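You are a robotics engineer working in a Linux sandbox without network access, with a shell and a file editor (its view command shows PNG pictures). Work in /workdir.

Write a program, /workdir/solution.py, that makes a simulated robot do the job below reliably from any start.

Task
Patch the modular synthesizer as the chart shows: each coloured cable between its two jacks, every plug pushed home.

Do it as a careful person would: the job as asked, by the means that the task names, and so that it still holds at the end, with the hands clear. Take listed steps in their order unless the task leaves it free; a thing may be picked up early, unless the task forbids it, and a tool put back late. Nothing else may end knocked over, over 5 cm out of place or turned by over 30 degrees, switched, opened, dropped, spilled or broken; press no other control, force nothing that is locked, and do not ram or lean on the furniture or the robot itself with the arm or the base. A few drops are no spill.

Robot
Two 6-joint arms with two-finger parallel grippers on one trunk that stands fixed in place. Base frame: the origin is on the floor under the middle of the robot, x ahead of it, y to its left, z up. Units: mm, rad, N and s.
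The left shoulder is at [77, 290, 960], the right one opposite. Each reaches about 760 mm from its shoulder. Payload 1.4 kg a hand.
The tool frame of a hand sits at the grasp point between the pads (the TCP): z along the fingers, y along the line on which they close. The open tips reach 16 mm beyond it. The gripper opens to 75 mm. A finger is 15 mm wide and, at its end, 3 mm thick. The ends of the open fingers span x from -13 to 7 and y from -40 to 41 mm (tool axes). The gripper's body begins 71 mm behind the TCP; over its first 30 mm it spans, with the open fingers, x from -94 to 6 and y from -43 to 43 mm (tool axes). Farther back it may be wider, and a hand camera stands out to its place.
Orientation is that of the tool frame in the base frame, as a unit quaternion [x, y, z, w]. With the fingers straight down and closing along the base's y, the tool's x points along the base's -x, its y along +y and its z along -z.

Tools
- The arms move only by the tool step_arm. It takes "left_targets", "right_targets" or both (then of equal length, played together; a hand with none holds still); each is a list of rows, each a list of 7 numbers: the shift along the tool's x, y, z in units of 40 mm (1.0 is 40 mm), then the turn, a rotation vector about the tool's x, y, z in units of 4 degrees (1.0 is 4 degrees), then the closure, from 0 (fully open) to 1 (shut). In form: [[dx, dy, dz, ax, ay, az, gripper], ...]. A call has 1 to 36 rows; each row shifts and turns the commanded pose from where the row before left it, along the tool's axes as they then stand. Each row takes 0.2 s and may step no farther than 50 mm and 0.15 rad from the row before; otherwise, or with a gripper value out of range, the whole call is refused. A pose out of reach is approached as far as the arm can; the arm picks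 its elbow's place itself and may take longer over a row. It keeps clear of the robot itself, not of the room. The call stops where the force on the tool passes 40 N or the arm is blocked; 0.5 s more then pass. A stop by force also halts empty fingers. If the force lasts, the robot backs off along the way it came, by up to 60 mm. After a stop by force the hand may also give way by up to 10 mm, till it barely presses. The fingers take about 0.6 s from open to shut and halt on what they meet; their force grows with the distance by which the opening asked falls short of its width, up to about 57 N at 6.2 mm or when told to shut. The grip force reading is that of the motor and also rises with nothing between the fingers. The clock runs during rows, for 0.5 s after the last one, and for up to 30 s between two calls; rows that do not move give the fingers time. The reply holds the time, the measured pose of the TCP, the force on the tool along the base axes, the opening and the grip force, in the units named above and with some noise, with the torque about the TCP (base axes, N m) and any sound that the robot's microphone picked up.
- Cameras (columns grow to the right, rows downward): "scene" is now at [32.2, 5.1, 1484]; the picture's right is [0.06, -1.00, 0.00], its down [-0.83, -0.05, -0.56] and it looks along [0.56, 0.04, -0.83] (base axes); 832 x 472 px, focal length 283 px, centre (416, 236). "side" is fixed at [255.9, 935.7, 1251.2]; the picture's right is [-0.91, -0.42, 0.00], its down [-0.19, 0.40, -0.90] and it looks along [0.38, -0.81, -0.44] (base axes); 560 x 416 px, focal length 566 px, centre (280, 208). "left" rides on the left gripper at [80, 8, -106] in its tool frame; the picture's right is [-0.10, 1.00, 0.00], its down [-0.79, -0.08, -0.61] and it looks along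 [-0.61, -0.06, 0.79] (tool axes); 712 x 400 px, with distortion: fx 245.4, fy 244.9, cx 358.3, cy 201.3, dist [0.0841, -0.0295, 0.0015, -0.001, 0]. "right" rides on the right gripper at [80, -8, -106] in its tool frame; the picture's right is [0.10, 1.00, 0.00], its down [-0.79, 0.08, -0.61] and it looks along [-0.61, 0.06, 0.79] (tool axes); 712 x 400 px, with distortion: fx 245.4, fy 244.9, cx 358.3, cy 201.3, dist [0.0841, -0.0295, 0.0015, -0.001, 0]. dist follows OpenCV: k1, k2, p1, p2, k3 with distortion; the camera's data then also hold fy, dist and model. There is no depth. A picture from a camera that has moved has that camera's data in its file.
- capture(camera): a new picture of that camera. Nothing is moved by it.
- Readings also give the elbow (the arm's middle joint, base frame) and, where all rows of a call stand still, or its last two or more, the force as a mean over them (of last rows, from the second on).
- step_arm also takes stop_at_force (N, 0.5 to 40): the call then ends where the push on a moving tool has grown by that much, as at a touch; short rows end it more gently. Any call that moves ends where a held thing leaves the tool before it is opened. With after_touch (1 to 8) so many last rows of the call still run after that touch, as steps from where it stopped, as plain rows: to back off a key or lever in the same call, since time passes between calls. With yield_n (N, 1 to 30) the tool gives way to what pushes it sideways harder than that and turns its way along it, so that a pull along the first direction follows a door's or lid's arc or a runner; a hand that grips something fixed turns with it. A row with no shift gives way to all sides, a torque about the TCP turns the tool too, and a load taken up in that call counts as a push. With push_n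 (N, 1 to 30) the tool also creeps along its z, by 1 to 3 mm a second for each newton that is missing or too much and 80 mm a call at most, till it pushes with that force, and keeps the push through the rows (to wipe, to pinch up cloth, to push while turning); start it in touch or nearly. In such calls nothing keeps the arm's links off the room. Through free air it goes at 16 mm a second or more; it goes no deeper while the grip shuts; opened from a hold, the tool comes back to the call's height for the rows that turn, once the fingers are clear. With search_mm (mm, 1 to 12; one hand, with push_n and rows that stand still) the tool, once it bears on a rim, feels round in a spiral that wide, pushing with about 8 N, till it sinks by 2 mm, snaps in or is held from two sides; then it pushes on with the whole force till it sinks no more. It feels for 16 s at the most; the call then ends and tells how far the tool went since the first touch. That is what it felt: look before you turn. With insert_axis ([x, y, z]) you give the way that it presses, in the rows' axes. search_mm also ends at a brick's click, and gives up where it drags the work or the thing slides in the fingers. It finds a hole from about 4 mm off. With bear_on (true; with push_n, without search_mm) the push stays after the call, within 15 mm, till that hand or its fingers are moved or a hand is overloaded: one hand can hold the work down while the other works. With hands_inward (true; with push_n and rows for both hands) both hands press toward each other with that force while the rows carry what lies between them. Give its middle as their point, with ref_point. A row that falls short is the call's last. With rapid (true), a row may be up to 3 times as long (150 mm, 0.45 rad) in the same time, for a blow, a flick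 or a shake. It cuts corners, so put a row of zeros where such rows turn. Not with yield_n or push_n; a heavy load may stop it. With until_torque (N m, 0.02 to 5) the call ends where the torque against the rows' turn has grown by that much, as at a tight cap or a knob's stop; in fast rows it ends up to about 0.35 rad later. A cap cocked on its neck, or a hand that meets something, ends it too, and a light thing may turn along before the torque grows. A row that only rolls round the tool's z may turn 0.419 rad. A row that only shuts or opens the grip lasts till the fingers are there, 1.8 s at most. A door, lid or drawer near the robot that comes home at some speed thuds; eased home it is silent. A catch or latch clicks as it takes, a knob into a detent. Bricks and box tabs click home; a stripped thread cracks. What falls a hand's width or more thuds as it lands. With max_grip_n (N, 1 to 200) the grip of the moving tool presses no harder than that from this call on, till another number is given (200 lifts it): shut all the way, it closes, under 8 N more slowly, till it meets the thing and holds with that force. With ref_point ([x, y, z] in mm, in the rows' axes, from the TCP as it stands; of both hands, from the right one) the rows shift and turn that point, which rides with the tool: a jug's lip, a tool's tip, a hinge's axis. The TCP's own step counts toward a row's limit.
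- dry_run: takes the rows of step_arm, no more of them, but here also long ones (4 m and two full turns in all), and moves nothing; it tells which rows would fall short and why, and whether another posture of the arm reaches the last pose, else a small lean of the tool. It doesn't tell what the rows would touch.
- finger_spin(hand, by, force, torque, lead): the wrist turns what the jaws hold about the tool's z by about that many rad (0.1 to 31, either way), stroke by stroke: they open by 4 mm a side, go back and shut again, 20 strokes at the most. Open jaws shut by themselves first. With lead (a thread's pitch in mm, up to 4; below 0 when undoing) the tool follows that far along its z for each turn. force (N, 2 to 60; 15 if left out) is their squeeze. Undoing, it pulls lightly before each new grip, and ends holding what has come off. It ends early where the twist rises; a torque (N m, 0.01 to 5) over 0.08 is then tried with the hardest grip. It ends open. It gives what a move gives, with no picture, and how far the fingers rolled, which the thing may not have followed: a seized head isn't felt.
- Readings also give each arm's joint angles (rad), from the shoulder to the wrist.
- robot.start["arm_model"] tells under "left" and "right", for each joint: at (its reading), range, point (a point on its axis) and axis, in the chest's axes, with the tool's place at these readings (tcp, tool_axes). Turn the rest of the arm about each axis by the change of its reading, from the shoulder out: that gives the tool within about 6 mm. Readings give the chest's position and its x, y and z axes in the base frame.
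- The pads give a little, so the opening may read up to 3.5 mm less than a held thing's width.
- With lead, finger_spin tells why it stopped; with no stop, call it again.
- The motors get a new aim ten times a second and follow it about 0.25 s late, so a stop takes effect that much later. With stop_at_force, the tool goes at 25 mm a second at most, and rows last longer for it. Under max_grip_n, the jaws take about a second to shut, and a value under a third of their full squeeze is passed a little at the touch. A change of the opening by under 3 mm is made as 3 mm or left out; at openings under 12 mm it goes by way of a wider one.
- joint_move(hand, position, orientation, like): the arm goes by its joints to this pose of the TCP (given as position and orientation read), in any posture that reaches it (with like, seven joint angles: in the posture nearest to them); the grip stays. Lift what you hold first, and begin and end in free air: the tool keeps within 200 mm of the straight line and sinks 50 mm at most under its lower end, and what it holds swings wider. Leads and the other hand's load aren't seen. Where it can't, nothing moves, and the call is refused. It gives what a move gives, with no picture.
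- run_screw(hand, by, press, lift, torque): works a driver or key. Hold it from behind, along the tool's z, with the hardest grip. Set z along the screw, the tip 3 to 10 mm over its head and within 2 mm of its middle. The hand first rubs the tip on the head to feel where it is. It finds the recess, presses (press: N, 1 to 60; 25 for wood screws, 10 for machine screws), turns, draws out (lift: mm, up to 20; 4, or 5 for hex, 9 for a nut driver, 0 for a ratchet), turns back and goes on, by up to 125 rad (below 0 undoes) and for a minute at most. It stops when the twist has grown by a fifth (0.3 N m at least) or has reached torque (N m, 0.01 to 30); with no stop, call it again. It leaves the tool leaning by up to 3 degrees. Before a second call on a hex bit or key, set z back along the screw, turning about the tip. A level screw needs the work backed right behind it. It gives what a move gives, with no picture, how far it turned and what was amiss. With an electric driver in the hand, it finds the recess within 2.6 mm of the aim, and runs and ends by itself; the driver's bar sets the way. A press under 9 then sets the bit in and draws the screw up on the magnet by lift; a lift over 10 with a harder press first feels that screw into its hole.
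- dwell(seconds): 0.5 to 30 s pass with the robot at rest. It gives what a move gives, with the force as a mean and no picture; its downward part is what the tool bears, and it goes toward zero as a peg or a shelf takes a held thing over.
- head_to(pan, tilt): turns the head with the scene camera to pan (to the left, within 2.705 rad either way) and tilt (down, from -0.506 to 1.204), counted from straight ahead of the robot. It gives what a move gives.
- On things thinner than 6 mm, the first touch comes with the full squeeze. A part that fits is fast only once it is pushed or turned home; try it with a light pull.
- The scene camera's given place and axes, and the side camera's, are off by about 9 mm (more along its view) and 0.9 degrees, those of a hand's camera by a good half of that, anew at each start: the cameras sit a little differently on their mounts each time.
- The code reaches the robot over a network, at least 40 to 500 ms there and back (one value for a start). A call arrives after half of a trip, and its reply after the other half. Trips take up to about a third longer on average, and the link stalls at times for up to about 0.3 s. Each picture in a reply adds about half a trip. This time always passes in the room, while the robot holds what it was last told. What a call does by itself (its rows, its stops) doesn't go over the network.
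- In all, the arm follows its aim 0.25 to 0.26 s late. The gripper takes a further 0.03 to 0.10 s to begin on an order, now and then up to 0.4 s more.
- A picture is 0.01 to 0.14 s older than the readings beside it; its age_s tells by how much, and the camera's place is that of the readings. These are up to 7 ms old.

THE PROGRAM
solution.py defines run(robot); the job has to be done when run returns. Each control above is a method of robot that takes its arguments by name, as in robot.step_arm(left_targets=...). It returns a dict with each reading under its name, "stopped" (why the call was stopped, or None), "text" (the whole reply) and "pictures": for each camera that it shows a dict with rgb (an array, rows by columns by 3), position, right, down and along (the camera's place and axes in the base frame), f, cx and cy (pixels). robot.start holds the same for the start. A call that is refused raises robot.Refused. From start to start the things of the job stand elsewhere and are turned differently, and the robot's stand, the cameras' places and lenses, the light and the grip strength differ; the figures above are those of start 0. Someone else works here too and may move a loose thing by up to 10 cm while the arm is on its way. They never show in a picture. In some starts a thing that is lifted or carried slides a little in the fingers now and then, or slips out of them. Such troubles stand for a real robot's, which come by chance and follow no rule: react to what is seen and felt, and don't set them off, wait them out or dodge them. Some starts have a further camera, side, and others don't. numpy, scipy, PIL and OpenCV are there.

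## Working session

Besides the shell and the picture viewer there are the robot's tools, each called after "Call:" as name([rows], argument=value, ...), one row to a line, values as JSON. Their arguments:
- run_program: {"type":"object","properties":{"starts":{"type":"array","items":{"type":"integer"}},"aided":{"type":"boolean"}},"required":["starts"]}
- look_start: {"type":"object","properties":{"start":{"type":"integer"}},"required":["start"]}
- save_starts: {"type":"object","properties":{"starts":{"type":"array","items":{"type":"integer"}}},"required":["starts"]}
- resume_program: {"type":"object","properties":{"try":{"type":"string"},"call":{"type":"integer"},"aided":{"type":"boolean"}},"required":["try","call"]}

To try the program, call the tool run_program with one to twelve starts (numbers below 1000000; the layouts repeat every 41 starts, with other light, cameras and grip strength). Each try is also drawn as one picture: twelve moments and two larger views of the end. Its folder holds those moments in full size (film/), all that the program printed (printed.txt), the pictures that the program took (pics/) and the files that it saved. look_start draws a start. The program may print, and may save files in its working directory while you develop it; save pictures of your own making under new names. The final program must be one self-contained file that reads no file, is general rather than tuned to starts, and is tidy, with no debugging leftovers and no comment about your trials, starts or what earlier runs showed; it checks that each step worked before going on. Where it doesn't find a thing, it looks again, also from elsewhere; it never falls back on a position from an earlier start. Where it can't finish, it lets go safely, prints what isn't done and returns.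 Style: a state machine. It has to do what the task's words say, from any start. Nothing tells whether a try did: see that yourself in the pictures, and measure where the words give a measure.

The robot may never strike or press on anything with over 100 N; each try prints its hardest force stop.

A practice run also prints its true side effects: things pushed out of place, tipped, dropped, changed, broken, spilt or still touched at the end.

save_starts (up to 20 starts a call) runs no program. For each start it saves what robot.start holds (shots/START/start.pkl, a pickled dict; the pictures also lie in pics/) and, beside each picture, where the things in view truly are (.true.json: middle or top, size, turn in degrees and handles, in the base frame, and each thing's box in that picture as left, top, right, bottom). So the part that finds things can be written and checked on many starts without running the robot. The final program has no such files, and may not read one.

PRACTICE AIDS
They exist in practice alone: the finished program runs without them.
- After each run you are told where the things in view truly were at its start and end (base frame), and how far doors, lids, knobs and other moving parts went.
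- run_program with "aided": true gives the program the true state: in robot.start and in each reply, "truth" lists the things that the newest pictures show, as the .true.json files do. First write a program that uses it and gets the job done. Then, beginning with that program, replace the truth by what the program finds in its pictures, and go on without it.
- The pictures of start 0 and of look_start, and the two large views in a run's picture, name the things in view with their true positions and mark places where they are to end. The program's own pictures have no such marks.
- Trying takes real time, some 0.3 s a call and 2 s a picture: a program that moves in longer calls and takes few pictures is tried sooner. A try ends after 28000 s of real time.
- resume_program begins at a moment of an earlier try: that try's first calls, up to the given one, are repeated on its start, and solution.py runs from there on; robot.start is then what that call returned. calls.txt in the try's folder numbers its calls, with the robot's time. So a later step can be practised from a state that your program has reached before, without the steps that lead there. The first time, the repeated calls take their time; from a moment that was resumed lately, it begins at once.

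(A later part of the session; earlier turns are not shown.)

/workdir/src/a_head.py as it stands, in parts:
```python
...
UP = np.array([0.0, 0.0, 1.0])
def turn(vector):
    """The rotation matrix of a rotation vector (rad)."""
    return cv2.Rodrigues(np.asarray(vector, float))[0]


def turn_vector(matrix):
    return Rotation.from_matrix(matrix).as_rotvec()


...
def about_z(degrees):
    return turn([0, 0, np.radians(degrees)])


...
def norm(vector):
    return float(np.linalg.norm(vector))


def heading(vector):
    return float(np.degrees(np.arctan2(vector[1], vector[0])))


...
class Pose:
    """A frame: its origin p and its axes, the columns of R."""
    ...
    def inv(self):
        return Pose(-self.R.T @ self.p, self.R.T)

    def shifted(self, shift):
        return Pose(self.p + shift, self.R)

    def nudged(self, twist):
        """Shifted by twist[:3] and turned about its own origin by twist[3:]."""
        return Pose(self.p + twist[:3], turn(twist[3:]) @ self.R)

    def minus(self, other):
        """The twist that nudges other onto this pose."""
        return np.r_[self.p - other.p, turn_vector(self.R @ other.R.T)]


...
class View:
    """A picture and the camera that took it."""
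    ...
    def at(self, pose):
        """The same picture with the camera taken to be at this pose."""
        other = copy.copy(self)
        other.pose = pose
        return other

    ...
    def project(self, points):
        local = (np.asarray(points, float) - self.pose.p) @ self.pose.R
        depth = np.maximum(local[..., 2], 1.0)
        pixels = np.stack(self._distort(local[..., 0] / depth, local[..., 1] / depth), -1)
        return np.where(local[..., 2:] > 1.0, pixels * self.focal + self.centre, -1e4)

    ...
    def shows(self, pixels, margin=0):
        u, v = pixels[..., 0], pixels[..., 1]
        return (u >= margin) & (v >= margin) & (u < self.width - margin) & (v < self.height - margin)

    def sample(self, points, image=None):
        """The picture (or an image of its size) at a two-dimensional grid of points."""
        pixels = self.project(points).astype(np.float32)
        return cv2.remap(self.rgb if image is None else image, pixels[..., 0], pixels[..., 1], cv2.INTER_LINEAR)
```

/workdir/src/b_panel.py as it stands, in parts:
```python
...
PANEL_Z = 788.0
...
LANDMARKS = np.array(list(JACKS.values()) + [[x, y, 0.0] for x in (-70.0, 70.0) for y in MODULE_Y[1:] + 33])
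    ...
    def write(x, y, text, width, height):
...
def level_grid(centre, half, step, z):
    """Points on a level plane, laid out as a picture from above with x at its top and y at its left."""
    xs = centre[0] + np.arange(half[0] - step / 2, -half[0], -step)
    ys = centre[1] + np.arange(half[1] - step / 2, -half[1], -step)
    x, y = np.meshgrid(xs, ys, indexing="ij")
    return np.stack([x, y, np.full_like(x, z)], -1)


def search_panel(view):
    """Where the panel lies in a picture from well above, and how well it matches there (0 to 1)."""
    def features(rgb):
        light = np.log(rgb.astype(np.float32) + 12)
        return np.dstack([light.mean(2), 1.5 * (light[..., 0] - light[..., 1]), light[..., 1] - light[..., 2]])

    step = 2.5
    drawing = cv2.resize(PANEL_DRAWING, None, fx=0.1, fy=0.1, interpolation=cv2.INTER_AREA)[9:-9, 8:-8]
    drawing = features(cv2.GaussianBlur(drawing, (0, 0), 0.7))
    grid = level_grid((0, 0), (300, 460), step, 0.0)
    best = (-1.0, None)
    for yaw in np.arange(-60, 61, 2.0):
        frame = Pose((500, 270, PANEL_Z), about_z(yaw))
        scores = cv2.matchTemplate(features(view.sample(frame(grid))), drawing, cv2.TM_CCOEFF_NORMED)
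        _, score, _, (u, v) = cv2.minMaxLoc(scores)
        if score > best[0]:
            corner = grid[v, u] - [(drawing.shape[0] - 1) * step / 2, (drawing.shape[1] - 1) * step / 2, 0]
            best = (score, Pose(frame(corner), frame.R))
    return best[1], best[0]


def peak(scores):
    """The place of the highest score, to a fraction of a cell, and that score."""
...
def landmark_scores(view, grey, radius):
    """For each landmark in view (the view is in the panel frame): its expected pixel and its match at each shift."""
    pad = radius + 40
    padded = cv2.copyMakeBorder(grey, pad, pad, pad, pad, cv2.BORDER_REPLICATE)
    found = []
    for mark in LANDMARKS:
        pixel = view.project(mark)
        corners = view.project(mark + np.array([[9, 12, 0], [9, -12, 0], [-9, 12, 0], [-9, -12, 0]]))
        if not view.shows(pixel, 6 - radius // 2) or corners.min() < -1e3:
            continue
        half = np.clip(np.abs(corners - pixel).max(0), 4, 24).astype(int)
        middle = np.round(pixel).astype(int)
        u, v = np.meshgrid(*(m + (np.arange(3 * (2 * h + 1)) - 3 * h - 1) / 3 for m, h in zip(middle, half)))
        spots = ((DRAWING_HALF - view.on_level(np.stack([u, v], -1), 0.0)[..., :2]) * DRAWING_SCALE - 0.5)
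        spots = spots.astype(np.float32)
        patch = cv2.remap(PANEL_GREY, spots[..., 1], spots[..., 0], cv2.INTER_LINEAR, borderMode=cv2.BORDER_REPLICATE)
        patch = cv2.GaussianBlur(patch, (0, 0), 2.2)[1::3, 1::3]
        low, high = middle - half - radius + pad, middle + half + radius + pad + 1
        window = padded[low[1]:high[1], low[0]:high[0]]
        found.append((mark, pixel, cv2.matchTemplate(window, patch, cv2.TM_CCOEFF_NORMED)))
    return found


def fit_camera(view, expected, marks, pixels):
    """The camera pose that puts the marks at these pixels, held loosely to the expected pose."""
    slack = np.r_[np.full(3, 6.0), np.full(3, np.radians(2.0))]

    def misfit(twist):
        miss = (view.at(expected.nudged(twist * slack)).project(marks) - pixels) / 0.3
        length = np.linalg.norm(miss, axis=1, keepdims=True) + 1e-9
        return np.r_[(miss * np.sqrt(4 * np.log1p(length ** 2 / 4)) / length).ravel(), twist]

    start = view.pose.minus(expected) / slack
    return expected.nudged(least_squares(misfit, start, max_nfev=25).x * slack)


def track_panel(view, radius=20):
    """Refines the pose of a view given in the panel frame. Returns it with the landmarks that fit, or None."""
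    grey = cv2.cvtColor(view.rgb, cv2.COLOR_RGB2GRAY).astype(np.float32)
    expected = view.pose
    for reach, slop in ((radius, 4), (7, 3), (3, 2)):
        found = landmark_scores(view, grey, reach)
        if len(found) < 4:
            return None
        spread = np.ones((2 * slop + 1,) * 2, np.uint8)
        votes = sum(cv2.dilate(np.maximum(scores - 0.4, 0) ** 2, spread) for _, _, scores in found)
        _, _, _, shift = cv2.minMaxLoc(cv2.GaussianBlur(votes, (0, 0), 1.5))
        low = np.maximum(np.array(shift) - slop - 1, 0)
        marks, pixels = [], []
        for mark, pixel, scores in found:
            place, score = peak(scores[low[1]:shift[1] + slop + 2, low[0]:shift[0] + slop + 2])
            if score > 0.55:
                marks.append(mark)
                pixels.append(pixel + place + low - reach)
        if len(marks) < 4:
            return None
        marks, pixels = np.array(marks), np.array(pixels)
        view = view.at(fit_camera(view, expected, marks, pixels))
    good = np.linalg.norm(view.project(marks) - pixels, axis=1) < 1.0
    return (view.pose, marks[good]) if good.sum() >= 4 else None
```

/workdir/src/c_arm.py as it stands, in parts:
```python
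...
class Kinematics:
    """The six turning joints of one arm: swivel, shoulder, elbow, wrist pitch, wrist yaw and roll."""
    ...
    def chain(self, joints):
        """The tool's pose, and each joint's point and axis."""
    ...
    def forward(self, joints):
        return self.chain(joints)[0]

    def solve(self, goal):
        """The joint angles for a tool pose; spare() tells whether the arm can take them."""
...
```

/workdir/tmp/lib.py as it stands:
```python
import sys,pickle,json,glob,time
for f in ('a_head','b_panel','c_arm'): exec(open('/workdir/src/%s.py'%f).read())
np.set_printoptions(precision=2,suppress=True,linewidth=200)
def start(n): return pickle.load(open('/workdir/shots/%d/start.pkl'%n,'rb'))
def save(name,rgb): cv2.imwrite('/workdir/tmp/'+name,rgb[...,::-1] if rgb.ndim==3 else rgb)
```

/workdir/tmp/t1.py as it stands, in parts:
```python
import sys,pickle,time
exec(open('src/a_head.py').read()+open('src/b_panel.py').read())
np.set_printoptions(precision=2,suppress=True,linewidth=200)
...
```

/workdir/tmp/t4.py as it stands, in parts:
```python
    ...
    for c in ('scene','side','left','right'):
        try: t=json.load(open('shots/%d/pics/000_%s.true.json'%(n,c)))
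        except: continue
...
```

```bash
cd /workdir && python3 - <<'E'
s=open('src/c_arm.py').read().rstrip('\n')+'\n'
s+='''
    def droop(self, joints):
        """The turn that the hand's weight adds, unread, in the wrist's gears."""
        tool, points, axes = self.chain(joints)
        levers = np.sum(np.cross(tool([-40, 0, -100]) - points, -UP) * axes, axis=1)
        return np.array([0, 0, 0, 0.0055, 0.004, 0]) * np.tanh(levers / 15)


SIDES = ("left", "right")


class Calibration:
    """A Kalman filter over what the readings miss: the errors of both arms and the panel's place."""

    OFFSETS, PLAY, FOOT, MOUNT = slice(0, 6), slice(6, 12), slice(12, 14), slice(14, 20)
    ARM_SPREAD = np.r_[np.radians([1, 1, 1, 2.5, 2.5, 2.5]), 0.0012, 0.0012, 0.0012, 0.003, 0.003, 0.004,
                       np.radians([0.4, 0.4]), 5, 5, 5, np.radians([0.6, 0.6, 0.6])]
    PANEL_SPREAD = np.array([15, 15, 0, 0, 0, np.radians(2)])
    PARTS = {"left": np.arange(0, 20), "right": np.arange(20, 40), "panel": np.arange(40, 46)}

    def __init__(self, arms):
        self.arms = arms
        self.state, self.covariance = np.zeros(46), np.eye(46)
        self.panel_guess = None

    def errors(self, side, state=None):
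        return (self.state if state is None else state)[self.PARTS[side]] * self.ARM_SPREAD

    def foot(self, side, errors):
        pivot = self.arms[side].kinematics.points[0]
        lean = turn([*errors[self.FOOT], 0])
        return Pose(pivot - lean @ pivot, lean)

    def hand(self, side, joints, state=None):
        """The tool's true pose at these joint angles (readings with their droop)."""
        errors = self.errors(side, state)
        return self.foot(side, errors) @ self.arms[side].kinematics.forward(
            joints + errors[self.OFFSETS] + errors[self.PLAY])

    def mount(self, side, state=None):
        return self.arms[side].mount.nudged(self.errors(side, state)[self.MOUNT])

    def camera(self, side, joints, state=None):
        return self.hand(side, joints, state) @ self.mount(side, state)

    def joints(self, side, pose):
        """The joint readings at which the tool truly has this pose."""
        errors, kinematics = self.errors(side), self.arms[side].kinematics
        true = kinematics.solve(self.foot(side, errors).inv() @ pose)
        return true - errors[self.OFFSETS] - errors[self.PLAY] - kinematics.droop(true)

    def panel(self, state=None):
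        return self.panel_guess.nudged((self.state if state is None else state)[self.PARTS["panel"]] * self.PANEL_SPREAD)

    def loosen(self, indices, kept):
        self.state[indices] *= kept
        self.covariance[indices] *= kept
        self.covariance[:, indices] *= kept
        self.covariance[indices, indices] += 1 - kept ** 2

    def place_panel(self, guess):
        self.panel_guess = guess
        self.loosen(self.PARTS["panel"], 0.0)

    def moved(self, side, angle):
        self.loosen(self.PARTS[side][self.PLAY], np.exp(-angle / 0.5))

    def learn(self, parts, misfit, limit=40.0):
        """Takes in a measurement, given as its misfit (in standard deviations) for a state. Tells if it was credible."""
        indices = np.concatenate([self.PARTS[part] for part in parts])
        information = np.linalg.inv(self.covariance)
        state = self.state.copy()
        for _ in range(3):
            miss = misfit(state)
            jacobian = np.zeros((len(miss), len(state)))
            for i in indices:
                jacobian[:, i] = (misfit(state + 0.01 * (np.arange(len(state)) == i)) - miss) / 0.01
            total = information + jacobian.T @ jacobian
            state -= np.linalg.solve(total, jacobian.T @ miss + information @ (state - self.state))
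        self.surprise = (state - self.state) @ information @ (state - self.state)
        if self.surprise > limit:
            return False
        self.state, self.covariance = state, np.linalg.inv(total)
        return True


class Arm:
    """One arm's model, its last reading and what it was last told."""

    def __init__(self, side, start):
        self.side = side
        self.kinematics = Kinematics(start["arm_model"][side], np.array(start["chest position"]))
        self.take(start)
        self.aim = self.reading
        self.mount = self.reading.inv() @ View(start["pictures"][side]).pose
        self.closure = 1.0 if self.gap < 12 else max(0.0, 1 - self.gap / 75)

    def take(self, reply):
        self.read(Pose(reply[self.side + "_position"], Rotation.from_quat(reply[self.side + "_orientation"]).as_matrix()))
        self.gap = reply[self.side + "_finger_gap"]
        self.force = np.array(reply[self.side + "_force"], float)

    def read(self, pose):
        self.reading = pose
        joints = self.kinematics.solve(pose)
        self.joints = joints + self.kinematics.droop(joints)


class Rig:
    """Moves the two arms to true poses and takes pictures from true places."""

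    def __init__(self, robot):
        self.robot = robot
        self.arms = {side: Arm(side, robot.start) for side in SIDES}
        self.known = Calibration(self.arms)

    def pose(self, side):
        return self.known.hand(side, self.arms[side].joints)

    def spare(self, side, pose):
        return self.arms[side].kinematics.spare(self.known.joints(side, pose))

    def look(self, side):
        arm = self.arms[side]
        view = View(self.robot.capture(camera=side)["pictures"][side])
        arm.read(view.pose @ arm.mount.inv())
        view.side, view.joints = side, arm.joints
        return self.placed(view)

    def placed(self, view, state=None):
        """A hand's view, set where its camera truly was as far as that is known now."""
        return view.at(self.known.camera(view.side, view.joints, state))

    def play(self, paths, rest=0, **options):
        """Sends the arms along lists of commanded poses, all of one length, and then lets them rest."""
        rows = {}
        for side, path in paths.items():
            arm = self.arms[side]
            steps = [a.inv() @ b for a, b in zip([arm.aim] + path, path)] + [Pose()] * rest
            rows[side] = [[*map(float, step.p / 40), *map(float, np.degrees(turn_vector(step.R)) / 4), arm.closure]
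                          for step in steps]
        count = len(next(iter(rows.values())))
        size = -(-count // -(-count // 36))
        for first in range(0, count, size):
            reply = self.robot.step_arm(**{side + "_targets": rows[side][first:first + size] for side in rows}, **options)
            upset = reply["stopped"] or "out of reach" in reply["text"] or "push_n" in options
            for side, arm in self.arms.items():
                before = arm.joints
                arm.take(reply)
                self.known.moved(side, np.abs(arm.joints - before).max())
                if side in paths and upset:
                    arm.aim = arm.reading
                elif paths.get(side):
                    arm.aim = paths[side][min(first + size, len(paths[side])) - 1]
            if upset:
                break
        return reply

    def route(self, side, goal):
        """The way to a true pose, as a function from 0 to 1: a straight line wherever the arm can follow one."""
        kinematics, aim = self.arms[side].kinematics, self.arms[side].aim
        first, last = kinematics.solve(aim), self.known.joints(side, goal)
        end = kinematics.forward(last)

        def by_joints(u):
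            return kinematics.forward(first + u * (last - first))

        def straight(u):
            return Pose(aim.p + u * (end.p - aim.p), by_joints(u).R)

        room = min(kinematics.spare(first), kinematics.spare(last), 0.04) - 0.02
        fits = all(kinematics.spare(kinematics.solve(straight(u))) > room for u in np.linspace(0.1, 0.9, 7))
        return straight if fits else by_joints

    def move(self, goals, pace=40.0, rest=0, **options):
        """Moves the given hands together to true poses, by at most `pace` mm a row."""
        routes = {side: self.route(side, goal) for side, goal in goals.items()}
        count = 1
        for route in routes.values():
            poses = [route(u) for u in np.linspace(0, 1, 9)]
            steps = np.array([b.minus(a) for a, b in zip(poses, poses[1:])])
            count = max(count, 8 * np.linalg.norm(steps[:, :3], axis=1).max() / pace,
                        8 * np.linalg.norm(steps[:, 3:], axis=1).max() / 0.125)
        speeds = np.ones(int(np.ceil(count)))
        if pace > 10 and count > 1:
            speeds = np.r_[0.5, speeds[1:], 0.4, 0.1]
        shares = np.cumsum(speeds) / speeds.sum()
        return self.play({side: [route(u) for u in shares] for side, route in routes.items()}, rest, **options)

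    def settle(self, side, goal, within=0.8, tries=4):
        """Corrects for the joints' friction until the tool is at the goal's place. Returns the distance left."""
        arm = self.arms[side]
        for _ in range(tries):
            miss = goal.p - self.pose(side).p
            if norm(miss) < within or norm(miss) > 20:
                break
            self.play({side: [arm.aim.shifted(0.7 * miss)]}, rest=1)
        return norm(goal.p - self.pose(side).p)

    def open(self, side, gap, rest=3):
        """Sets the fingers' opening; 0 grips."""
        self.arms[side].closure = 1 - gap / 75
        if rest:
            self.play({side: []}, rest)
'''
open('src/c_arm.py','w').write(s+'\n\n')
s=open('src/b_panel.py').read()
s=s.replace('''def search_panel(view):
    """Where the panel lies in a picture from well above, and how well it matches there (0 to 1)."""''','''def search_panel(view, guess, turns):
    """Where the panel lies near a guess, turned from it by one of `turns`, and how well it matches (0 to 1)."""''')
s=s.replace('''    for yaw in np.arange(-60, 61, 2.0):
        frame = Pose((500, 270, PANEL_Z), about_z(yaw))''','''    for yaw in turns:
        frame = guess @ Pose(R=about_z(yaw))''')
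s=s.replace('''    """Refines the pose of a view given in the panel frame. Returns it with the landmarks that fit, or None."""''','''    """Finds the landmarks in a view given in the panel frame. Returns those that fit and their pixels, or None."""''')
s=s.replace("return (view.pose, marks[good]) if good.sum() >= 4 else None","return (marks[good], pixels[good]) if good.sum() >= 4 else None")
open('src/b_panel.py','w').write(s)
E
cat > tmp/t7.py <<'E'
exec(open('/workdir/tmp/lib.py').read())
import os
for run in ('runs/012_start3','runs/012_start20'):
  S,out=pickle.load(open(run+'/cal.pk','rb'))
  for f in sorted(glob.glob(run+'/right??.pkl'))+sorted(glob.glob(run+'/left?0.pkl')):
    h='right' if 'right' in f else 'left'
    d=pickle.load(open(f,'rb'));v=View(d['pictures'][h]);t=time.time()
    F,sc=search_panel(v,S,np.arange(-8,9,2));t=time.time()-t
    v2=v.at(F.inv()@v.pose);r=track_panel(v2,14);e=0
    if r:
        e=(S@fit_camera(v2,v2.pose,*r)).minus(v.pose);e=(e[:3],np.degrees(e[3:]))
    print(os.path.basename(f),'%.2f %.1f'%(sc,t),(F.p-S.p)[:2],v.pose.p-S.p,len(r[0]) if r else 0,e)
E
python3 tmp/t7.py
```

```text
right00.pkl 0.30 0.3 [178.83 -80.16] [   8.46 -340.47  153.7 ] 0 0
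right01.pkl 0.28 0.2 [ 148.23 -100.8 ] [  11.66 -307.87  199.1 ] 4 (array([-184.57,  126.14,    6.35]), array([ -0.9 ,  -1.56, -11.16]))
right02.pkl 0.30 0.2 [-53.47  32.36] [ -40.74 -234.97  143.5 ] 0 0
right03.pkl 0.30 0.2 [-45.27  25.64] [ -47.44 -275.07  153.8 ] 0 0
right04.pkl 0.41 0.2 [-0.89 29.99] [ -36.84 -331.57  173.4 ] 23 (array([-2.39, -8.11, -9.88]), array([-1.31,  3.93, -4.47]))
right05.pkl 0.45 0.2 [-2.9  44.91] [-135.74 -268.27  139.1 ] 11 (array([-12.87, -14.33, -14.38]), array([-2.14, -0.5 , -4.08]))
right06.pkl 0.33 0.2 [202.19 -58.59] [-167.74 -246.37  139.  ] 0 0
right07.pkl 0.41 0.2 [ 1.91 20.07] [-135.14 -195.37  163.3 ] 17 (array([ 8.61, -0.64, -2.39]), array([-2.81,  6.14, -3.18]))
right08.pkl 0.36 0.2 [ 18.7  114.92] [-172.04 -163.67  207.3 ] 0 0
right09.pkl 0.28 0.2 [130.81   6.7 ] [-119.04 -145.87  206.5 ] 0 0
right10.pkl 0.28 0.2 [68.44  9.89] [-162.74 -109.27  147.4 ] 0 0
right11.pkl 0.23 0.2 [171.9  -23.98] [-109.74 -141.67  177.6 ] 0 0
right12.pkl 0.31 0.3 [24.98 -1.01] [-155.24   15.13  201.8 ] 0 0
right13.pkl 0.33 0.2 [43.13  6.78] [-191.34   -8.67  213.1 ] 0 0
right14.pkl 0.24 0.2 [42.47 -1.71] [-165.54  -13.37  147.8 ] 0 0
right15.pkl 0.16 0.2 [ 170.11 -118.71] [-35.14 -70.27 177.9 ] 0 0
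left00.pkl 0.75 0.2 [ 6.63 -8.28] [-182.84  132.93  192.  ] 21 (array([-7.19, -3.16,  1.74]), array([-0.29,  1.51,  3.44]))
left10.pkl 0.53 0.3 [-3.03 -4.7 ] [-189.54   82.23  173.7 ] 19 (array([-6.27, -2.62, -2.23]), array([-0.81, -1.2 ,  3.23]))
left20.pkl 0.32 0.3 [7.67 1.93] [-78.94  22.53 197.9 ] 16 (array([ 0.97, -6.63,  4.09]), array([-0.13,  2.01,  3.39]))
right00.pkl 0.31 0.3 [ 127.26 -104.1 ] [ -94.25 -333.81  158.3 ] 0 0
right01.pkl 0.45 0.2 [ 2.81 19.96] [-110.05 -293.61  220.3 ] 17 (array([ 6.01, -2.53, -5.44]), array([-2.4 ,  1.31, -0.24]))
right02.pkl 0.29 0.2 [ 156.95 -163.15] [ -99.45 -331.61  167.5 ] 0 0
right03.pkl 0.26 0.2 [15.49  9.23] [-238.55 -188.01  176.8 ] 17 (array([ 4.04, -0.96, -3.11]), array([-2.23,  1.86,  0.26]))
right04.pkl 0.42 0.2 [44.32 59.98] [-168.05 -215.11  153.4 ] 4 (array([-59.06, -20.59, -20.88]), array([ 1.63, -1.16, -6.74]))
right05.pkl 0.32 0.2 [74.62 92.  ] [-180.05 -211.41  139.1 ] 0 0
right06.pkl 0.35 0.2 [26.32  9.41] [-134.55 -210.31  158.5 ] 4 (array([-17.26, -26.3 ,  -8.36]), array([-1.97, -2.05,  4.91]))
right07.pkl 0.31 0.2 [5.37 7.24] [-196.45 -170.91  155.1 ] 18 (array([ 5.57, -2.45, -2.42]), array([-2.01,  1.75,  0.65]))
right08.pkl 0.43 0.2 [5.37 7.24] [-188.65 -114.31  204.5 ] 21 (array([ 8.73, -1.99, -4.09]), array([-1.89,  1.77,  0.56]))
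right09.pkl 0.27 0.2 [20.57  5.76] [-163.25 -136.61  198.3 ] 15 (array([ 7.61, -0.92, -4.78]), array([-1.9 ,  2.1 ,  0.37]))
right10.pkl 0.40 0.2 [22.84  3.06] [-192.15 -112.61  212.  ] 19 (array([ 5.91, -2.11, -5.42]), array([-1.4 ,  1.77,  0.83]))
right11.pkl 0.25 0.2 [59.99 -2.63] [-203.85 -110.51  159.4 ] 0 0
right12.pkl 0.40 0.2 [45.7  44.29] [-229.75 -157.41  219.3 ] 7 (array([-31.92,  -2.24,  -0.94]), array([-3.59, -3.18, -1.57]))
right13.pkl 0.53 0.2 [34.37 33.17] [-208.45 -154.81  212.  ] 0 0
right14.pkl 0.23 0.2 [144.    20.64] [-146.85 -135.91  182.9 ] 0 0
right15.pkl 0.37 0.2 [5.37 7.24] [-169.25 -186.91  163.1 ] 18 (array([ 4.89, -2.26, -1.2 ]), array([-1.93,  1.91,  0.42]))
left00.pkl 0.30 0.2 [  0.24 -12.5 ] [-171.65   -8.01  174.8 ] 18 (array([ 4.1 , 10.71, -8.36]), array([ 2.68, -0.24, -2.17]))
left10.pkl 0.33 0.2 [-50.32  -4.96] [-12.25 232.19 151.6 ] 0 0
left20.pkl 0.48 0.2 [-22.35  -7.93] [-237.65 -160.71  200.5 ] 21 (array([ 5.76, 10.55, -6.91]), array([ 2.03, -1.9 , -2.77]))
```

```bash
cd /workdir && python3 - <<'E'
s=open('src/b_panel.py').read()
i=s.index('def fit_camera')
s=s[:i]+'''def fit_camera(view, expected, root, marks, pixels):
    """The camera pose that puts the marks at these pixels; `root` is a root of its covariance about `expected`."""
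    def misfit(z):
        miss = (view.at(expected.nudged(root @ z)).project(marks) - pixels) / 0.3
        length = np.linalg.norm(miss, axis=1, keepdims=True) + 1e-9
        return np.r_[(miss * np.sqrt(4 * np.log1p(length ** 2 / 4)) / length).ravel(), z]

    start = np.linalg.solve(root, view.pose.minus(expected))
    return expected.nudged(root @ least_squares(misfit, start, max_nfev=15).x)


def likely_cameras(view, grey, root):
    """The few camera poses, drawn from the expected spread, at which the landmarks match best."""
    def shifts(marks):
        return np.stack([view.at(view.pose.nudged(0.1 * column)).project(marks) - view.project(marks)
                         for column in root.T], -1) / 0.1

    inside = LANDMARKS[view.shows(view.project(LANDMARKS))]
    if len(inside) < 4:
        return []
    radius = int(np.clip(3 * np.median(np.linalg.norm(shifts(inside), axis=2).max(1)), 6, 70))
    found = landmark_scores(view, grey, radius)
    slopes = shifts(np.array([mark for mark, _, _ in found]))
    random = np.random.default_rng(0)
    draws = 1.3 * random.normal(size=(12000, 6))
    for share in (0.1, 0.05, 0.025):
        slop = np.ones((2 * int(share * radius + 1) + 1,) * 2, np.uint8)
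        total = -0.01 * np.sum(draws ** 2, axis=1)
        for slope, (_, _, scores) in zip(slopes, found):
            u, v = np.clip(np.round(slope @ draws.T).astype(int) + radius, 0, 2 * radius)
            total += cv2.dilate(np.maximum(scores - 0.3, 0) ** 2, slop)[v, u]
        best = draws[np.argsort(-total)[:300]]
        draws = np.repeat(best, 30, axis=0) + 2 * share * random.normal(size=(9000, 6))
    chosen = []
    for draw in best:
        if len(chosen) < 3 and all(np.abs(slopes @ (draw - other)).max() > 8 for other in chosen):
            chosen.append(draw)
    return [view.pose.nudged(root @ draw) for draw in chosen]


def track_panel(view, covariance):
    """Finds the landmarks in a view given in the panel frame. Returns those that fit and their pixels."""
    grey = cv2.cvtColor(view.rgb, cv2.COLOR_RGB2GRAY).astype(np.float32)
    root = np.linalg.cholesky(covariance + np.diag([1, 1, 1, 2e-5, 2e-5, 2e-5]))
    best = (0.0, [], [])
    for pose in likely_cameras(view, grey, root):
        for reach in (6, 3):
            found = [(mark, pixel, *peak(scores)) for mark, pixel, scores in landmark_scores(view.at(pose), grey, reach)]
            found = [(mark, pixel + place - reach, score) for mark, pixel, place, score in found if score > 0.55]
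            if len(found) < 4:
                break
            marks, pixels, scores = map(np.array, zip(*found))
            pose = fit_camera(view.at(pose), view.pose, root, marks, pixels)
        else:
            good = np.linalg.norm(view.at(pose).project(marks) - pixels, axis=1) < 1.0
            best = max(best, (np.sum(scores[good] - 0.45), marks[good], pixels[good]), key=lambda entry: entry[0])
    return best[1:]


'''
open('src/b_panel.py','w').write(s)
E
cat > tmp/t7.py <<'E'
exec(open('/workdir/tmp/lib.py').read())
import os
C=np.diag(np.r_[12,12,10,np.radians([3,3,3])]**2)
for run in ('runs/012_start3','runs/012_start20'):
  S,out=pickle.load(open(run+'/cal.pk','rb'))
  for f in sorted(glob.glob(run+'/right??.pkl'))+sorted(glob.glob(run+'/left??.pkl')):
    h='right' if 'right' in f else 'left'
    d=pickle.load(open(f,'rb'));v=View(d['pictures'][h]);t=time.time()
    v2=v.at(S.inv()@v.pose);r=track_panel(v2,C);e=(0,);t=time.time()-t
    if len(r[0]):
        e=(S@fit_camera(v2,v2.pose,np.linalg.cholesky(C),*r)).minus(v.pose);e=(e[:3],np.degrees(e[3:]))
    print(os.path.basename(f),'%.1f'%(t),(v.pose.p-S.p).round(),len(r[0]),*e)
E
python3 tmp/t7.py
```

```text
right00.pkl 0.3 [   8. -340.  154.] 11 [ -8.09 -15.82 -13.07] [-2.07  4.5  -4.29]
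right01.pkl 0.4 [  12. -308.  199.] 8 [  4.49 -14.15 -23.47] [-0.62  4.05 -3.2 ]
right02.pkl 0.5 [ -41. -235.  144.] 5 [ -3.43  15.86 -11.28] [-3.05 -0.89 -2.71]
right03.pkl 0.4 [ -47. -275.  154.] 11 [  3.08 -12.65 -18.47] [-1.12  2.87 -3.26]
right04.pkl 0.3 [ -37. -332.  173.] 23 [ -2.42  -8.07 -10.05] [-1.28  3.88 -4.44]
right05.pkl 0.2 [-136. -268.  139.] 19 [ -1.98  -7.86 -10.98] [-2.18  3.92 -4.08]
right06.pkl 0.3 [-168. -246.  139.] 13 [-3.05 -4.91  1.71] [-4.62  5.96 -3.85]
right07.pkl 0.3 [-135. -195.  163.] 20 [10.18  0.12 -0.08] [-3.13  6.88 -3.33]
right08.pkl 0.3 [-172. -164.  207.] 20 [13.08  1.01 -4.77] [-3.93  5.46 -4.43]
right09.pkl 0.3 [-119. -146.  206.] 8 [ 13.46  -1.5  -10.9 ] [-2.32  4.42 -4.37]Traceback (most recent call last):
  File "/workdir/tmp/t7.py", line 9, in <module>
    v2=v.at(S.inv()@v.pose);r=track_panel(v2,C);e=(0,);t=time.time()-t
                              ~~~~~~~~~~~^^^^^^
  File "<string>", line 172, in track_panel
  File "<string>", line 148, in likely_cameras
  File "<string>", line 123, in landmark_scores
cv2.error: OpenCV(4.12.0) /io/opencv/modules/imgproc/src/templmatch.cpp:1179: error: (-215:Assertion failed) _img.size().height <= _templ.size().height && _img.size().width <= _templ.size().width in function 'matchTemplate'
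```

```bash
cd /workdir && sed -i 's/    pad = radius + 40/    pad = 2 * radius + 40/' src/b_panel.py && python3 - <<'E'
s=open('/workdir/src/c_arm.py').read()
s=s.replace('''    def learn(self, parts, misfit, limit=40.0):''','''    def slopes(self, parts, function, state):
        """The derivative of a function of the state that depends on the named parts of it."""
        value = function(state)
        slopes = np.zeros((len(value), len(state)))
        for i in np.concatenate([self.PARTS[part] for part in parts]):
            slopes[:, i] = (function(state + 0.01 * (np.arange(len(state)) == i)) - value) / 0.01
        return slopes

    def sight_panel(self, view):
        """Learns from the panel's landmarks in a hand's view. Returns how many of them were found."""
        def camera(state):
            return self.panel(state).inv() @ self.camera(view.side, view.joints, state)

        parts, expected = (view.side, "panel"), camera(self.state)
        slopes = self.slopes(parts, lambda state: camera(state).minus(expected), self.state)
        marks, pixels = track_panel(view.at(expected), slopes @ self.covariance @ slopes.T)
        if len(marks) < 6:
            return 0
        return len(marks) * self.learn(parts, lambda state: (view.at(camera(state)).project(marks) - pixels).ravel() / 0.4)

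    def learn(self, parts, misfit, limit=40.0):''')
s=s.replace('''        indices = np.concatenate([self.PARTS[part] for part in parts])
        information''','''        information''')
s=s.replace('''            miss = misfit(state)
            jacobian = np.zeros((len(miss), len(state)))
            for i in indices:
                jacobian[:, i] = (misfit(state + 0.01 * (np.arange(len(state)) == i)) - miss) / 0.01
            total = information + jacobian.T @ jacobian
            state -= np.linalg.solve(total, jacobian.T @ miss + information @ (state - self.state))''','''            slopes = self.slopes(parts, misfit, state)
            total = information + slopes.T @ slopes
            state -= np.linalg.solve(total, slopes.T @ misfit(state) + information @ (state - self.state))''')
open('/workdir/src/c_arm.py','w').write(s)
E
cat > tmp/t8.py <<'E'
exec(open('/workdir/tmp/lib.py').read())
import os
class Fake: pass
for run in ('runs/012_start3','runs/012_start20'):
  r=Fake();r.start=start(int(run.split('start')[1]));rig=Rig(r);K=rig.known
  S,sc=search_panel(View(pickle.load(open(run+'/scene.pkl','rb'))['pictures']['scene']),Pose([500,270,788]),np.arange(-60,61,2));K.place_panel(S)
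  fs=sorted(glob.glob(run+'/right??*.pkl'));fs=fs[6:]+fs[:6]
  for f in sorted(glob.glob(run+'/left??*.pkl'))+fs:
    h='right' if 'right' in f else 'left'
    d=pickle.load(open(f,'rb'));v=View(d['pictures'][h]);t=time.time();arm=rig.arms[h];b=arm.joints
    arm.read(v.pose@arm.mount.inv());v.side,v.joints=h,arm.joints;K.moved(h,np.abs(arm.joints-b).max())
    T0=K.panel().inv()@rig.pose(h);K.surprise=0;n=K.sight_panel(v);e=(K.panel().inv()@rig.pose(h)).minus(T0)
    print(os.path.basename(f).ljust(14),'%.1f'%(time.time()-t),n,'%.1f'%K.surprise,e[:3],np.degrees(e[3:]))
  print(K.panel().p,heading(K.panel().R[:,0]))
  for h in SIDES: e=K.errors(h);print(np.degrees(e[:6]),np.degrees(e[12:14]),e[14:17],np.degrees(e[17:]))
E
python3 tmp/t8.py
```

```text
left00.pkl     0.3 21 3.2 [16.34  2.13 -0.3 ] [-0.47  1.23  3.57]
left01.pkl     0.2 23 2.7 [ 2.41 -4.27  1.07] [-0.09 -0.1  -0.33]
left02.pkl     0.3 22 0.1 [-0.18 -0.76 -0.36] [0.   0.02 0.02]
left03.pkl     0.2 22 5.8 [2.66 1.39 2.81] [ 0.29 -0.09  0.22]
left03_0.pkl   0.2 21 19.8 [-0.6  -0.18 -0.05] [-0.04  0.18 -0.1 ]
left03_1.pkl   0.2 21 11.9 [-2.25 -0.72 -0.73] [ 0.01  0.12 -0.26]
left03_2.pkl   0.2 21 24.2 [1.05 1.36 1.39] [ 0.21 -0.13  0.18]
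left04.pkl     0.2 17 0.4 [ 1.06 -0.11 -0.31] [-0.08 -0.05 -0.03]
left05.pkl     0.3 16 1.9 [ 0.06 -0.59 -0.95] [ 0.04 -0.01 -0.16]
left06.pkl     0.2 20 3.5 [ 0.04 -0.63  0.01] [-0.37  0.1   0.16]
left07.pkl     0.2 20 2.0 [ 0.2  -0.41 -0.51] [-0.05 -0.02 -0.12]
left08.pkl     0.2 10 1.7 [-0.14  0.92  0.52] [0.13 0.01 0.06]
left09.pkl     0.2 18 1.0 [0.29 0.2  0.04] [-0.02 -0.09 -0.14]
left10.pkl     0.2 19 2.4 [-0.26  0.81 -0.1 ] [0.14 0.05 0.05]
left11.pkl     0.2 20 3.0 [-0.37 -0.72 -0.68] [-0.08  0.02 -0.02]
left11_0.pkl   0.2 20 11.1 [0.07 0.28 0.24] [ 0.08 -0.09  0.07]
left11_1.pkl   0.2 20 2.6 [-0.2   0.25 -0.14] [0.04 0.04 0.01]
left11_2.pkl   0.2 20 9.0 [-0.11  0.43  0.12] [ 0.04 -0.03  0.11]
left12.pkl     0.3 21 1.4 [-0.25 -0.72 -0.58] [-0.09  0.11 -0.09]
left13.pkl     0.2 18 7.8 [-0.39  1.8   0.26] [ 0.07 -0.    0.32]
left14.pkl     0.2 16 2.4 [0.56 0.24 0.52] [ 0.1  -0.02 -0.09]
left15.pkl     0.2 15 0.5 [-0.02  0.14  0.09] [ 0.07 -0.07  0.  ]
left16.pkl     0.2 21 3.3 [-0.7   0.42  0.51] [0.1  0.09 0.11]
left17.pkl     0.3 18 1.2 [-0.25 -0.01 -0.31] [0.01 0.15 0.  ]
left18.pkl     0.2 18 2.5 [-0.15 -0.49  0.62] [-0.1  -0.03 -0.17]
left19.pkl     0.3 15 6.7 [ 0.54  1.39 -0.61] [ 0.13 -0.05  0.21]
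left19_0.pkl   0.3 14 36.8 [-0.18 -0.89  0.18] [-0.13  0.04 -0.07]
left19_1.pkl   0.3 14 11.5 [-0.21 -0.35 -0.37] [-0.02  0.   -0.14]
left19_2.pkl   0.3 13 17.4 [0.33 0.68 0.23] [ 0.11 -0.07  0.09]
left20.pkl     0.3 16 0.8 [0.13 0.19 0.3 ] [-0.03  0.    0.09]
left21.pkl     0.2 21 5.1 [-0.41 -0.76 -0.51] [-0.07  0.04 -0.19]
left22.pkl     0.2 19 1.5 [-0.45 -0.38  0.51] [-0.11  0.05 -0.03]
left23.pkl     0.2 17 1.1 [-0.11 -0.01 -0.79] [ 0.    0.09 -0.01]
left24.pkl     0.2 16 2.6 [ 0.03  0.6  -0.49] [0.02 0.09 0.17]
left25.pkl     0.2 17 1.1 [-0.26  0.33 -0.04] [ 0.05  0.02 -0.05]
right03_2.pkl  0.3 11 6.8 [  3.72 -15.56 -20.12] [-0.82  2.64 -2.64]
right04.pkl    0.2 23 8.3 [ 1.99 -0.71  4.02] [-0.31  1.02 -0.71]
right05.pkl    0.2 19 5.6 [-1.78  3.   -1.98] [0.09 0.11 0.36]
right06.pkl    0.2 13 4.1 [-1.38 -0.58  2.3 ] [-0.09  0.14  0.15]
right07.pkl    0.2 20 5.0 [ 1.54 -1.57  0.57] [-0.05 -0.02 -0.33]
right08.pkl    0.2 20 9.6 [ 0.15 -2.37  0.76] [-0.27 -0.14 -0.29]
right09.pkl    0.2 8 4.7 [0.7  1.49 0.07] [ 0.16 -0.24  0.04]
right10.pkl    0.2 10 6.6 [ 0.18  0.23 -1.78] [-0.23 -0.12 -0.07]
right11.pkl    0.2 9 9.8 [ 1.38 -1.62 -1.06] [-0.26 -0.11 -0.25]
right11_0.pkl  0.2 9 29.7 [0.64 0.2  1.01] [ 0.17 -0.14 -0.06]
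right11_1.pkl  0.1 9 15.5 [-0.62 -0.2  -0.73] [-0.07  0.17 -0.  ]
right11_2.pkl  0.2 9 18.8 [0.08 0.74 0.91] [ 0.2  -0.05  0.03]
right12.pkl    0.3 16 9.0 [-1.49  0.46 -1.92] [-0.19  0.06  0.13]
right13.pkl    0.2 17 15.5 [ 1.44 -1.48 -1.34] [-0.27 -0.12 -0.42]
right14.pkl    0.2 13 12.6 [ 1.08 -0.75  1.31] [ 0.02 -0.36 -0.15]
right15.pkl    0.0 0 0.0 [0. 0. 0.] [0. 0. 0.]
right00.pkl    0.1 11 1.3 [-0.61 -0.25  0.11] [ 0.02  0.16 -0.09]
right01.pkl    0.2 8 4.6 [ 0.65 -0.62 -0.33] [-0.02 -0.11 -0.08]
right02.pkl    0.2 9 15.5 [-1.54  1.11 -0.4 ] [0.06 0.2  0.33]
right03.pkl    0.2 11 5.6 [ 1.   -0.02  0.85] [ 0.1  -0.25 -0.03]
right03_0.pkl  0.2 10 15.2 [-0.62  0.65 -0.04] [0.06 0.12 0.16]
right03_1.pkl  0.2 0 78.7 [0. 0. 0.] [0. 0. 0.]
[466.01 269.99 788.  ] -3.0500160303039747
[0.74 0.13 0.09 0.09 0.53 3.26] [-0.11 -0.3 ] [4.87 2.1  0.12] [-0.03 -0.37 -0.32]
[-1.84  0.99  0.81  3.19 -1.03  3.91] [-0.35 -0.92] [0.14 2.59 5.79] [ 0.17 -0.02 -0.04]
left00.pkl     0.4 18 3.1 [-2.74 16.71 -1.82] [ 2.81 -0.29 -1.18]
left01.pkl     0.2 17 3.9 [ 1.9  -5.57  1.58] [ 0.18 -1.02 -0.54]
left02.pkl     0.2 16 3.8 [-3.24 -0.68  2.47] [-0.31  0.41  0.14]
left03.pkl     0.2 20 7.0 [-1.95 -2.09  1.04] [ 0.05 -0.4  -0.24]
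left03_0.pkl   0.2 20 10.5 [-0.27  0.52  0.17] [-0.11  0.03  0.06]
left03_1.pkl   0.2 20 18.4 [ 0.4   0.56 -0.36] [0.02 0.08 0.07]
left03_2.pkl   0.2 20 25.4 [-0.19  0.98 -0.02] [ 0.03 -0.09  0.09]
left04.pkl     0.2 21 6.8 [-2.32 -1.74 -1.02] [-0.41  0.34 -0.09]
left05.pkl     0.2 22 1.3 [0.24 0.65 0.1 ] [ 0.04 -0.12  0.1 ]
left06.pkl     0.2 19 3.5 [-0.32  1.18 -0.16] [0.21 0.09 0.05]
left07.pkl     0.2 22 1.6 [-0.31  0.43  0.01] [ 0.07 -0.06  0.26]
left08.pkl     0.3 16 1.4 [0.11 0.45 0.05] [ 0.15 -0.09 -0.01]
left09.pkl     0.2 14 2.3 [-0.75  0.7  -0.44] [0.01 0.11 0.2 ]
left10.pkl     0.2 19 4.7 [ 0.58 -0.4  -0.56] [-0.01 -0.07 -0.1 ]
left11.pkl     0.2 0 0.0 [0. 0. 0.] [0. 0. 0.]
left11_0.pkl   0.2 6 2.1 [0.14 0.71 0.83] [ 0.1  -0.17  0.14]
left11_1.pkl   0.2 0 0.0 [0. 0. 0.] [0. 0. 0.]
left11_2.pkl   0.2 6 0.4 [-0.13  0.13  0.11] [ 0.   -0.02  0.01]
left12.pkl     0.3 17 3.1 [-0.45 -0.83 -0.39] [-0.09 -0.01 -0.01]
left13.pkl     0.2 22 1.8 [ 0.26 -0.72 -0.01] [-0.    0.04 -0.14]
left14.pkl     0.2 21 3.3 [0.   0.83 0.72] [ 0.05 -0.13  0.21]
left15.pkl     0.2 12 3.2 [0.19 0.77 0.74] [ 0.18 -0.17  0.13]
left16.pkl     0.2 19 4.6 [ 1.03 -0.41  0.3 ] [ 0.07 -0.07 -0.31]
left17.pkl     0.2 20 1.3 [-0.01  0.55  0.25] [ 0.15 -0.09  0.06]
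left18.pkl     0.2 17 5.0 [-0.19  1.22  0.59] [ 0.22 -0.09  0.17]
left19.pkl     0.2 15 2.1 [-0.05  0.64  0.49] [ 0.11 -0.1   0.09]
left19_0.pkl   0.1 15 6.9 [ 0.24 -0.16  0.17] [-0.05 -0.04 -0.05]
left19_1.pkl   0.2 15 2.7 [ 0.07 -0.23 -0.01] [-0.03  0.02 -0.08]
left19_2.pkl   0.1 15 11.7 [ 0.37 -0.52  0.14] [-0.04 -0.02 -0.14]
left20.pkl     0.2 21 3.9 [ 0.14 -0.79  0.05] [ 0.03  0.14 -0.23]
left21.pkl     0.3 19 6.8 [-0.52  1.   -0.74] [0.13 0.08 0.26]
left22.pkl     0.2 18 6.7 [ 0.56 -0.62 -0.59] [-0.14  0.03 -0.31]
left23.pkl     0.2 15 3.2 [ 0.4  -0.53 -0.74] [ 0.03 -0.01 -0.13]
left24.pkl     0.2 13 4.4 [-0.03  0.71 -0.31] [0.06 0.09 0.21]
left25.pkl     0.2 15 6.3 [-0.1   1.13  0.58] [ 0.16 -0.07  0.11]
right03_2.pkl  0.2 18 5.7 [ 3.26 -3.53 -7.1 ] [-1.52  1.4   1.1 ]
right04.pkl    0.2 19 1.4 [0.05 1.   1.69] [0.04 0.25 0.07]
right05.pkl    0.2 19 5.5 [-0.04  2.91 -5.17] [-0.02  0.07  0.23]
right06.pkl    0.2 14 8.0 [ 5.73 -2.07  4.04] [ 0.15 -0.39 -0.31]
right07.pkl    0.2 18 18.4 [-4.75  0.77  1.52] [0.18 0.07 0.31]
right08.pkl    0.2 21 2.3 [ 3.29 -2.3  -0.33] [-0.23 -0.09 -0.18]
right09.pkl    0.2 15 6.9 [ 1.75  0.52 -1.48] [-0.03  0.25  0.04]
right10.pkl    0.2 19 17.9 [-1.16  1.89  0.9 ] [0.35 0.01 0.14]
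right11.pkl    0.2 15 4.7 [ 1.11 -1.11 -0.52] [-0.22 -0.08 -0.2 ]
right11_0.pkl  0.2 14 19.3 [-0.19  0.63  0.33] [ 0.05 -0.1   0.01]
right11_1.pkl  0.2 13 21.7 [-0.25  0.25 -1.35] [-0.15  0.03  0.09]
right11_2.pkl  0.2 13 31.1 [ 0.99 -0.63  1.16] [ 0.06 -0.23 -0.29]
right12.pkl    0.2 16 4.6 [-1.89 -0.3  -0.12] [-0.08  0.25  0.19]
right13.pkl    0.2 20 6.0 [1.   1.15 0.53] [ 0.19 -0.23  0.05]
right14.pkl    0.2 13 1.2 [-0.58  0.55  0.16] [0.04 0.14 0.07]
right15.pkl    0.2 18 2.1 [-1.14 -0.01 -0.68] [-0.14  0.08  0.06]
right00.pkl    0.1 0 0.0 [0. 0. 0.] [0. 0. 0.]
right01.pkl    0.2 17 3.7 [-0.62  1.82 -0.5 ] [0.11 0.15 0.17]
right02.pkl    0.2 7 9.1 [1.1  0.25 1.74] [ 0.24 -0.19 -0.11]
right03.pkl    0.2 17 3.0 [-1.14  0.15 -0.99] [-0.07  0.06  0.17]
right03_0.pkl  0.2 17 4.6 [0.45 0.01 0.03] [-0.   -0.1  -0.02]
right03_1.pkl  0.2 17 2.8 [ 0.2  -0.2  -0.29] [-0.05 -0.   -0.06]
[499.71 362.53 788.  ] -3.5811867572259177
[ 1.88  0.43  0.59 -2.22  3.02 -1.78] [-0.32 -0.98] [-4.77 -0.6   9.42] [-0.08  0.31  0.03]
[-1.53  0.28 -0.22  1.68 -1.42  0.25] [-0.66 -0.48] [ 1.52  1.38 -0.81] [ 0.39  0.48 -0.33]
```

```bash
cd /workdir && cat > tmp/t9.py <<'E'
exec(open('/workdir/tmp/lib.py').read())
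rows=[];ims=[]
for n in range(40):
    s=start(n)
    for c in ('left','right'):
        tr=json.load(open('shots/%d/pics/000_%s.true.json'%(n,c)));tr=tr if isinstance(tr,list) else tr['things']
        P=[t for t in tr if 'plug' in t['name']]
        if len(P)>=6:
            v=View(s['pictures'][c]);C=np.mean([t['centre'] for t in P],0)
            F=Pose([C[0],C[1],754],about_z(P[0]['yaw']+90))
            im=v.sample(F(level_grid((10,0),(55,190),.6,0))).copy();cv2.putText(im,'%d %s'%(n,c),(2,12),0,.45,(255,255,255));ims.append(im)
print(len(ims));ims=ims[:27];ims+=[ims[0]*0]*(-len(ims)%3)
save('a.png',np.vstack([np.hstack(ims[i:i+3]) for i in range(0,len(ims),3)]))
E
python3 tmp/t9.py
```

```text
80
```

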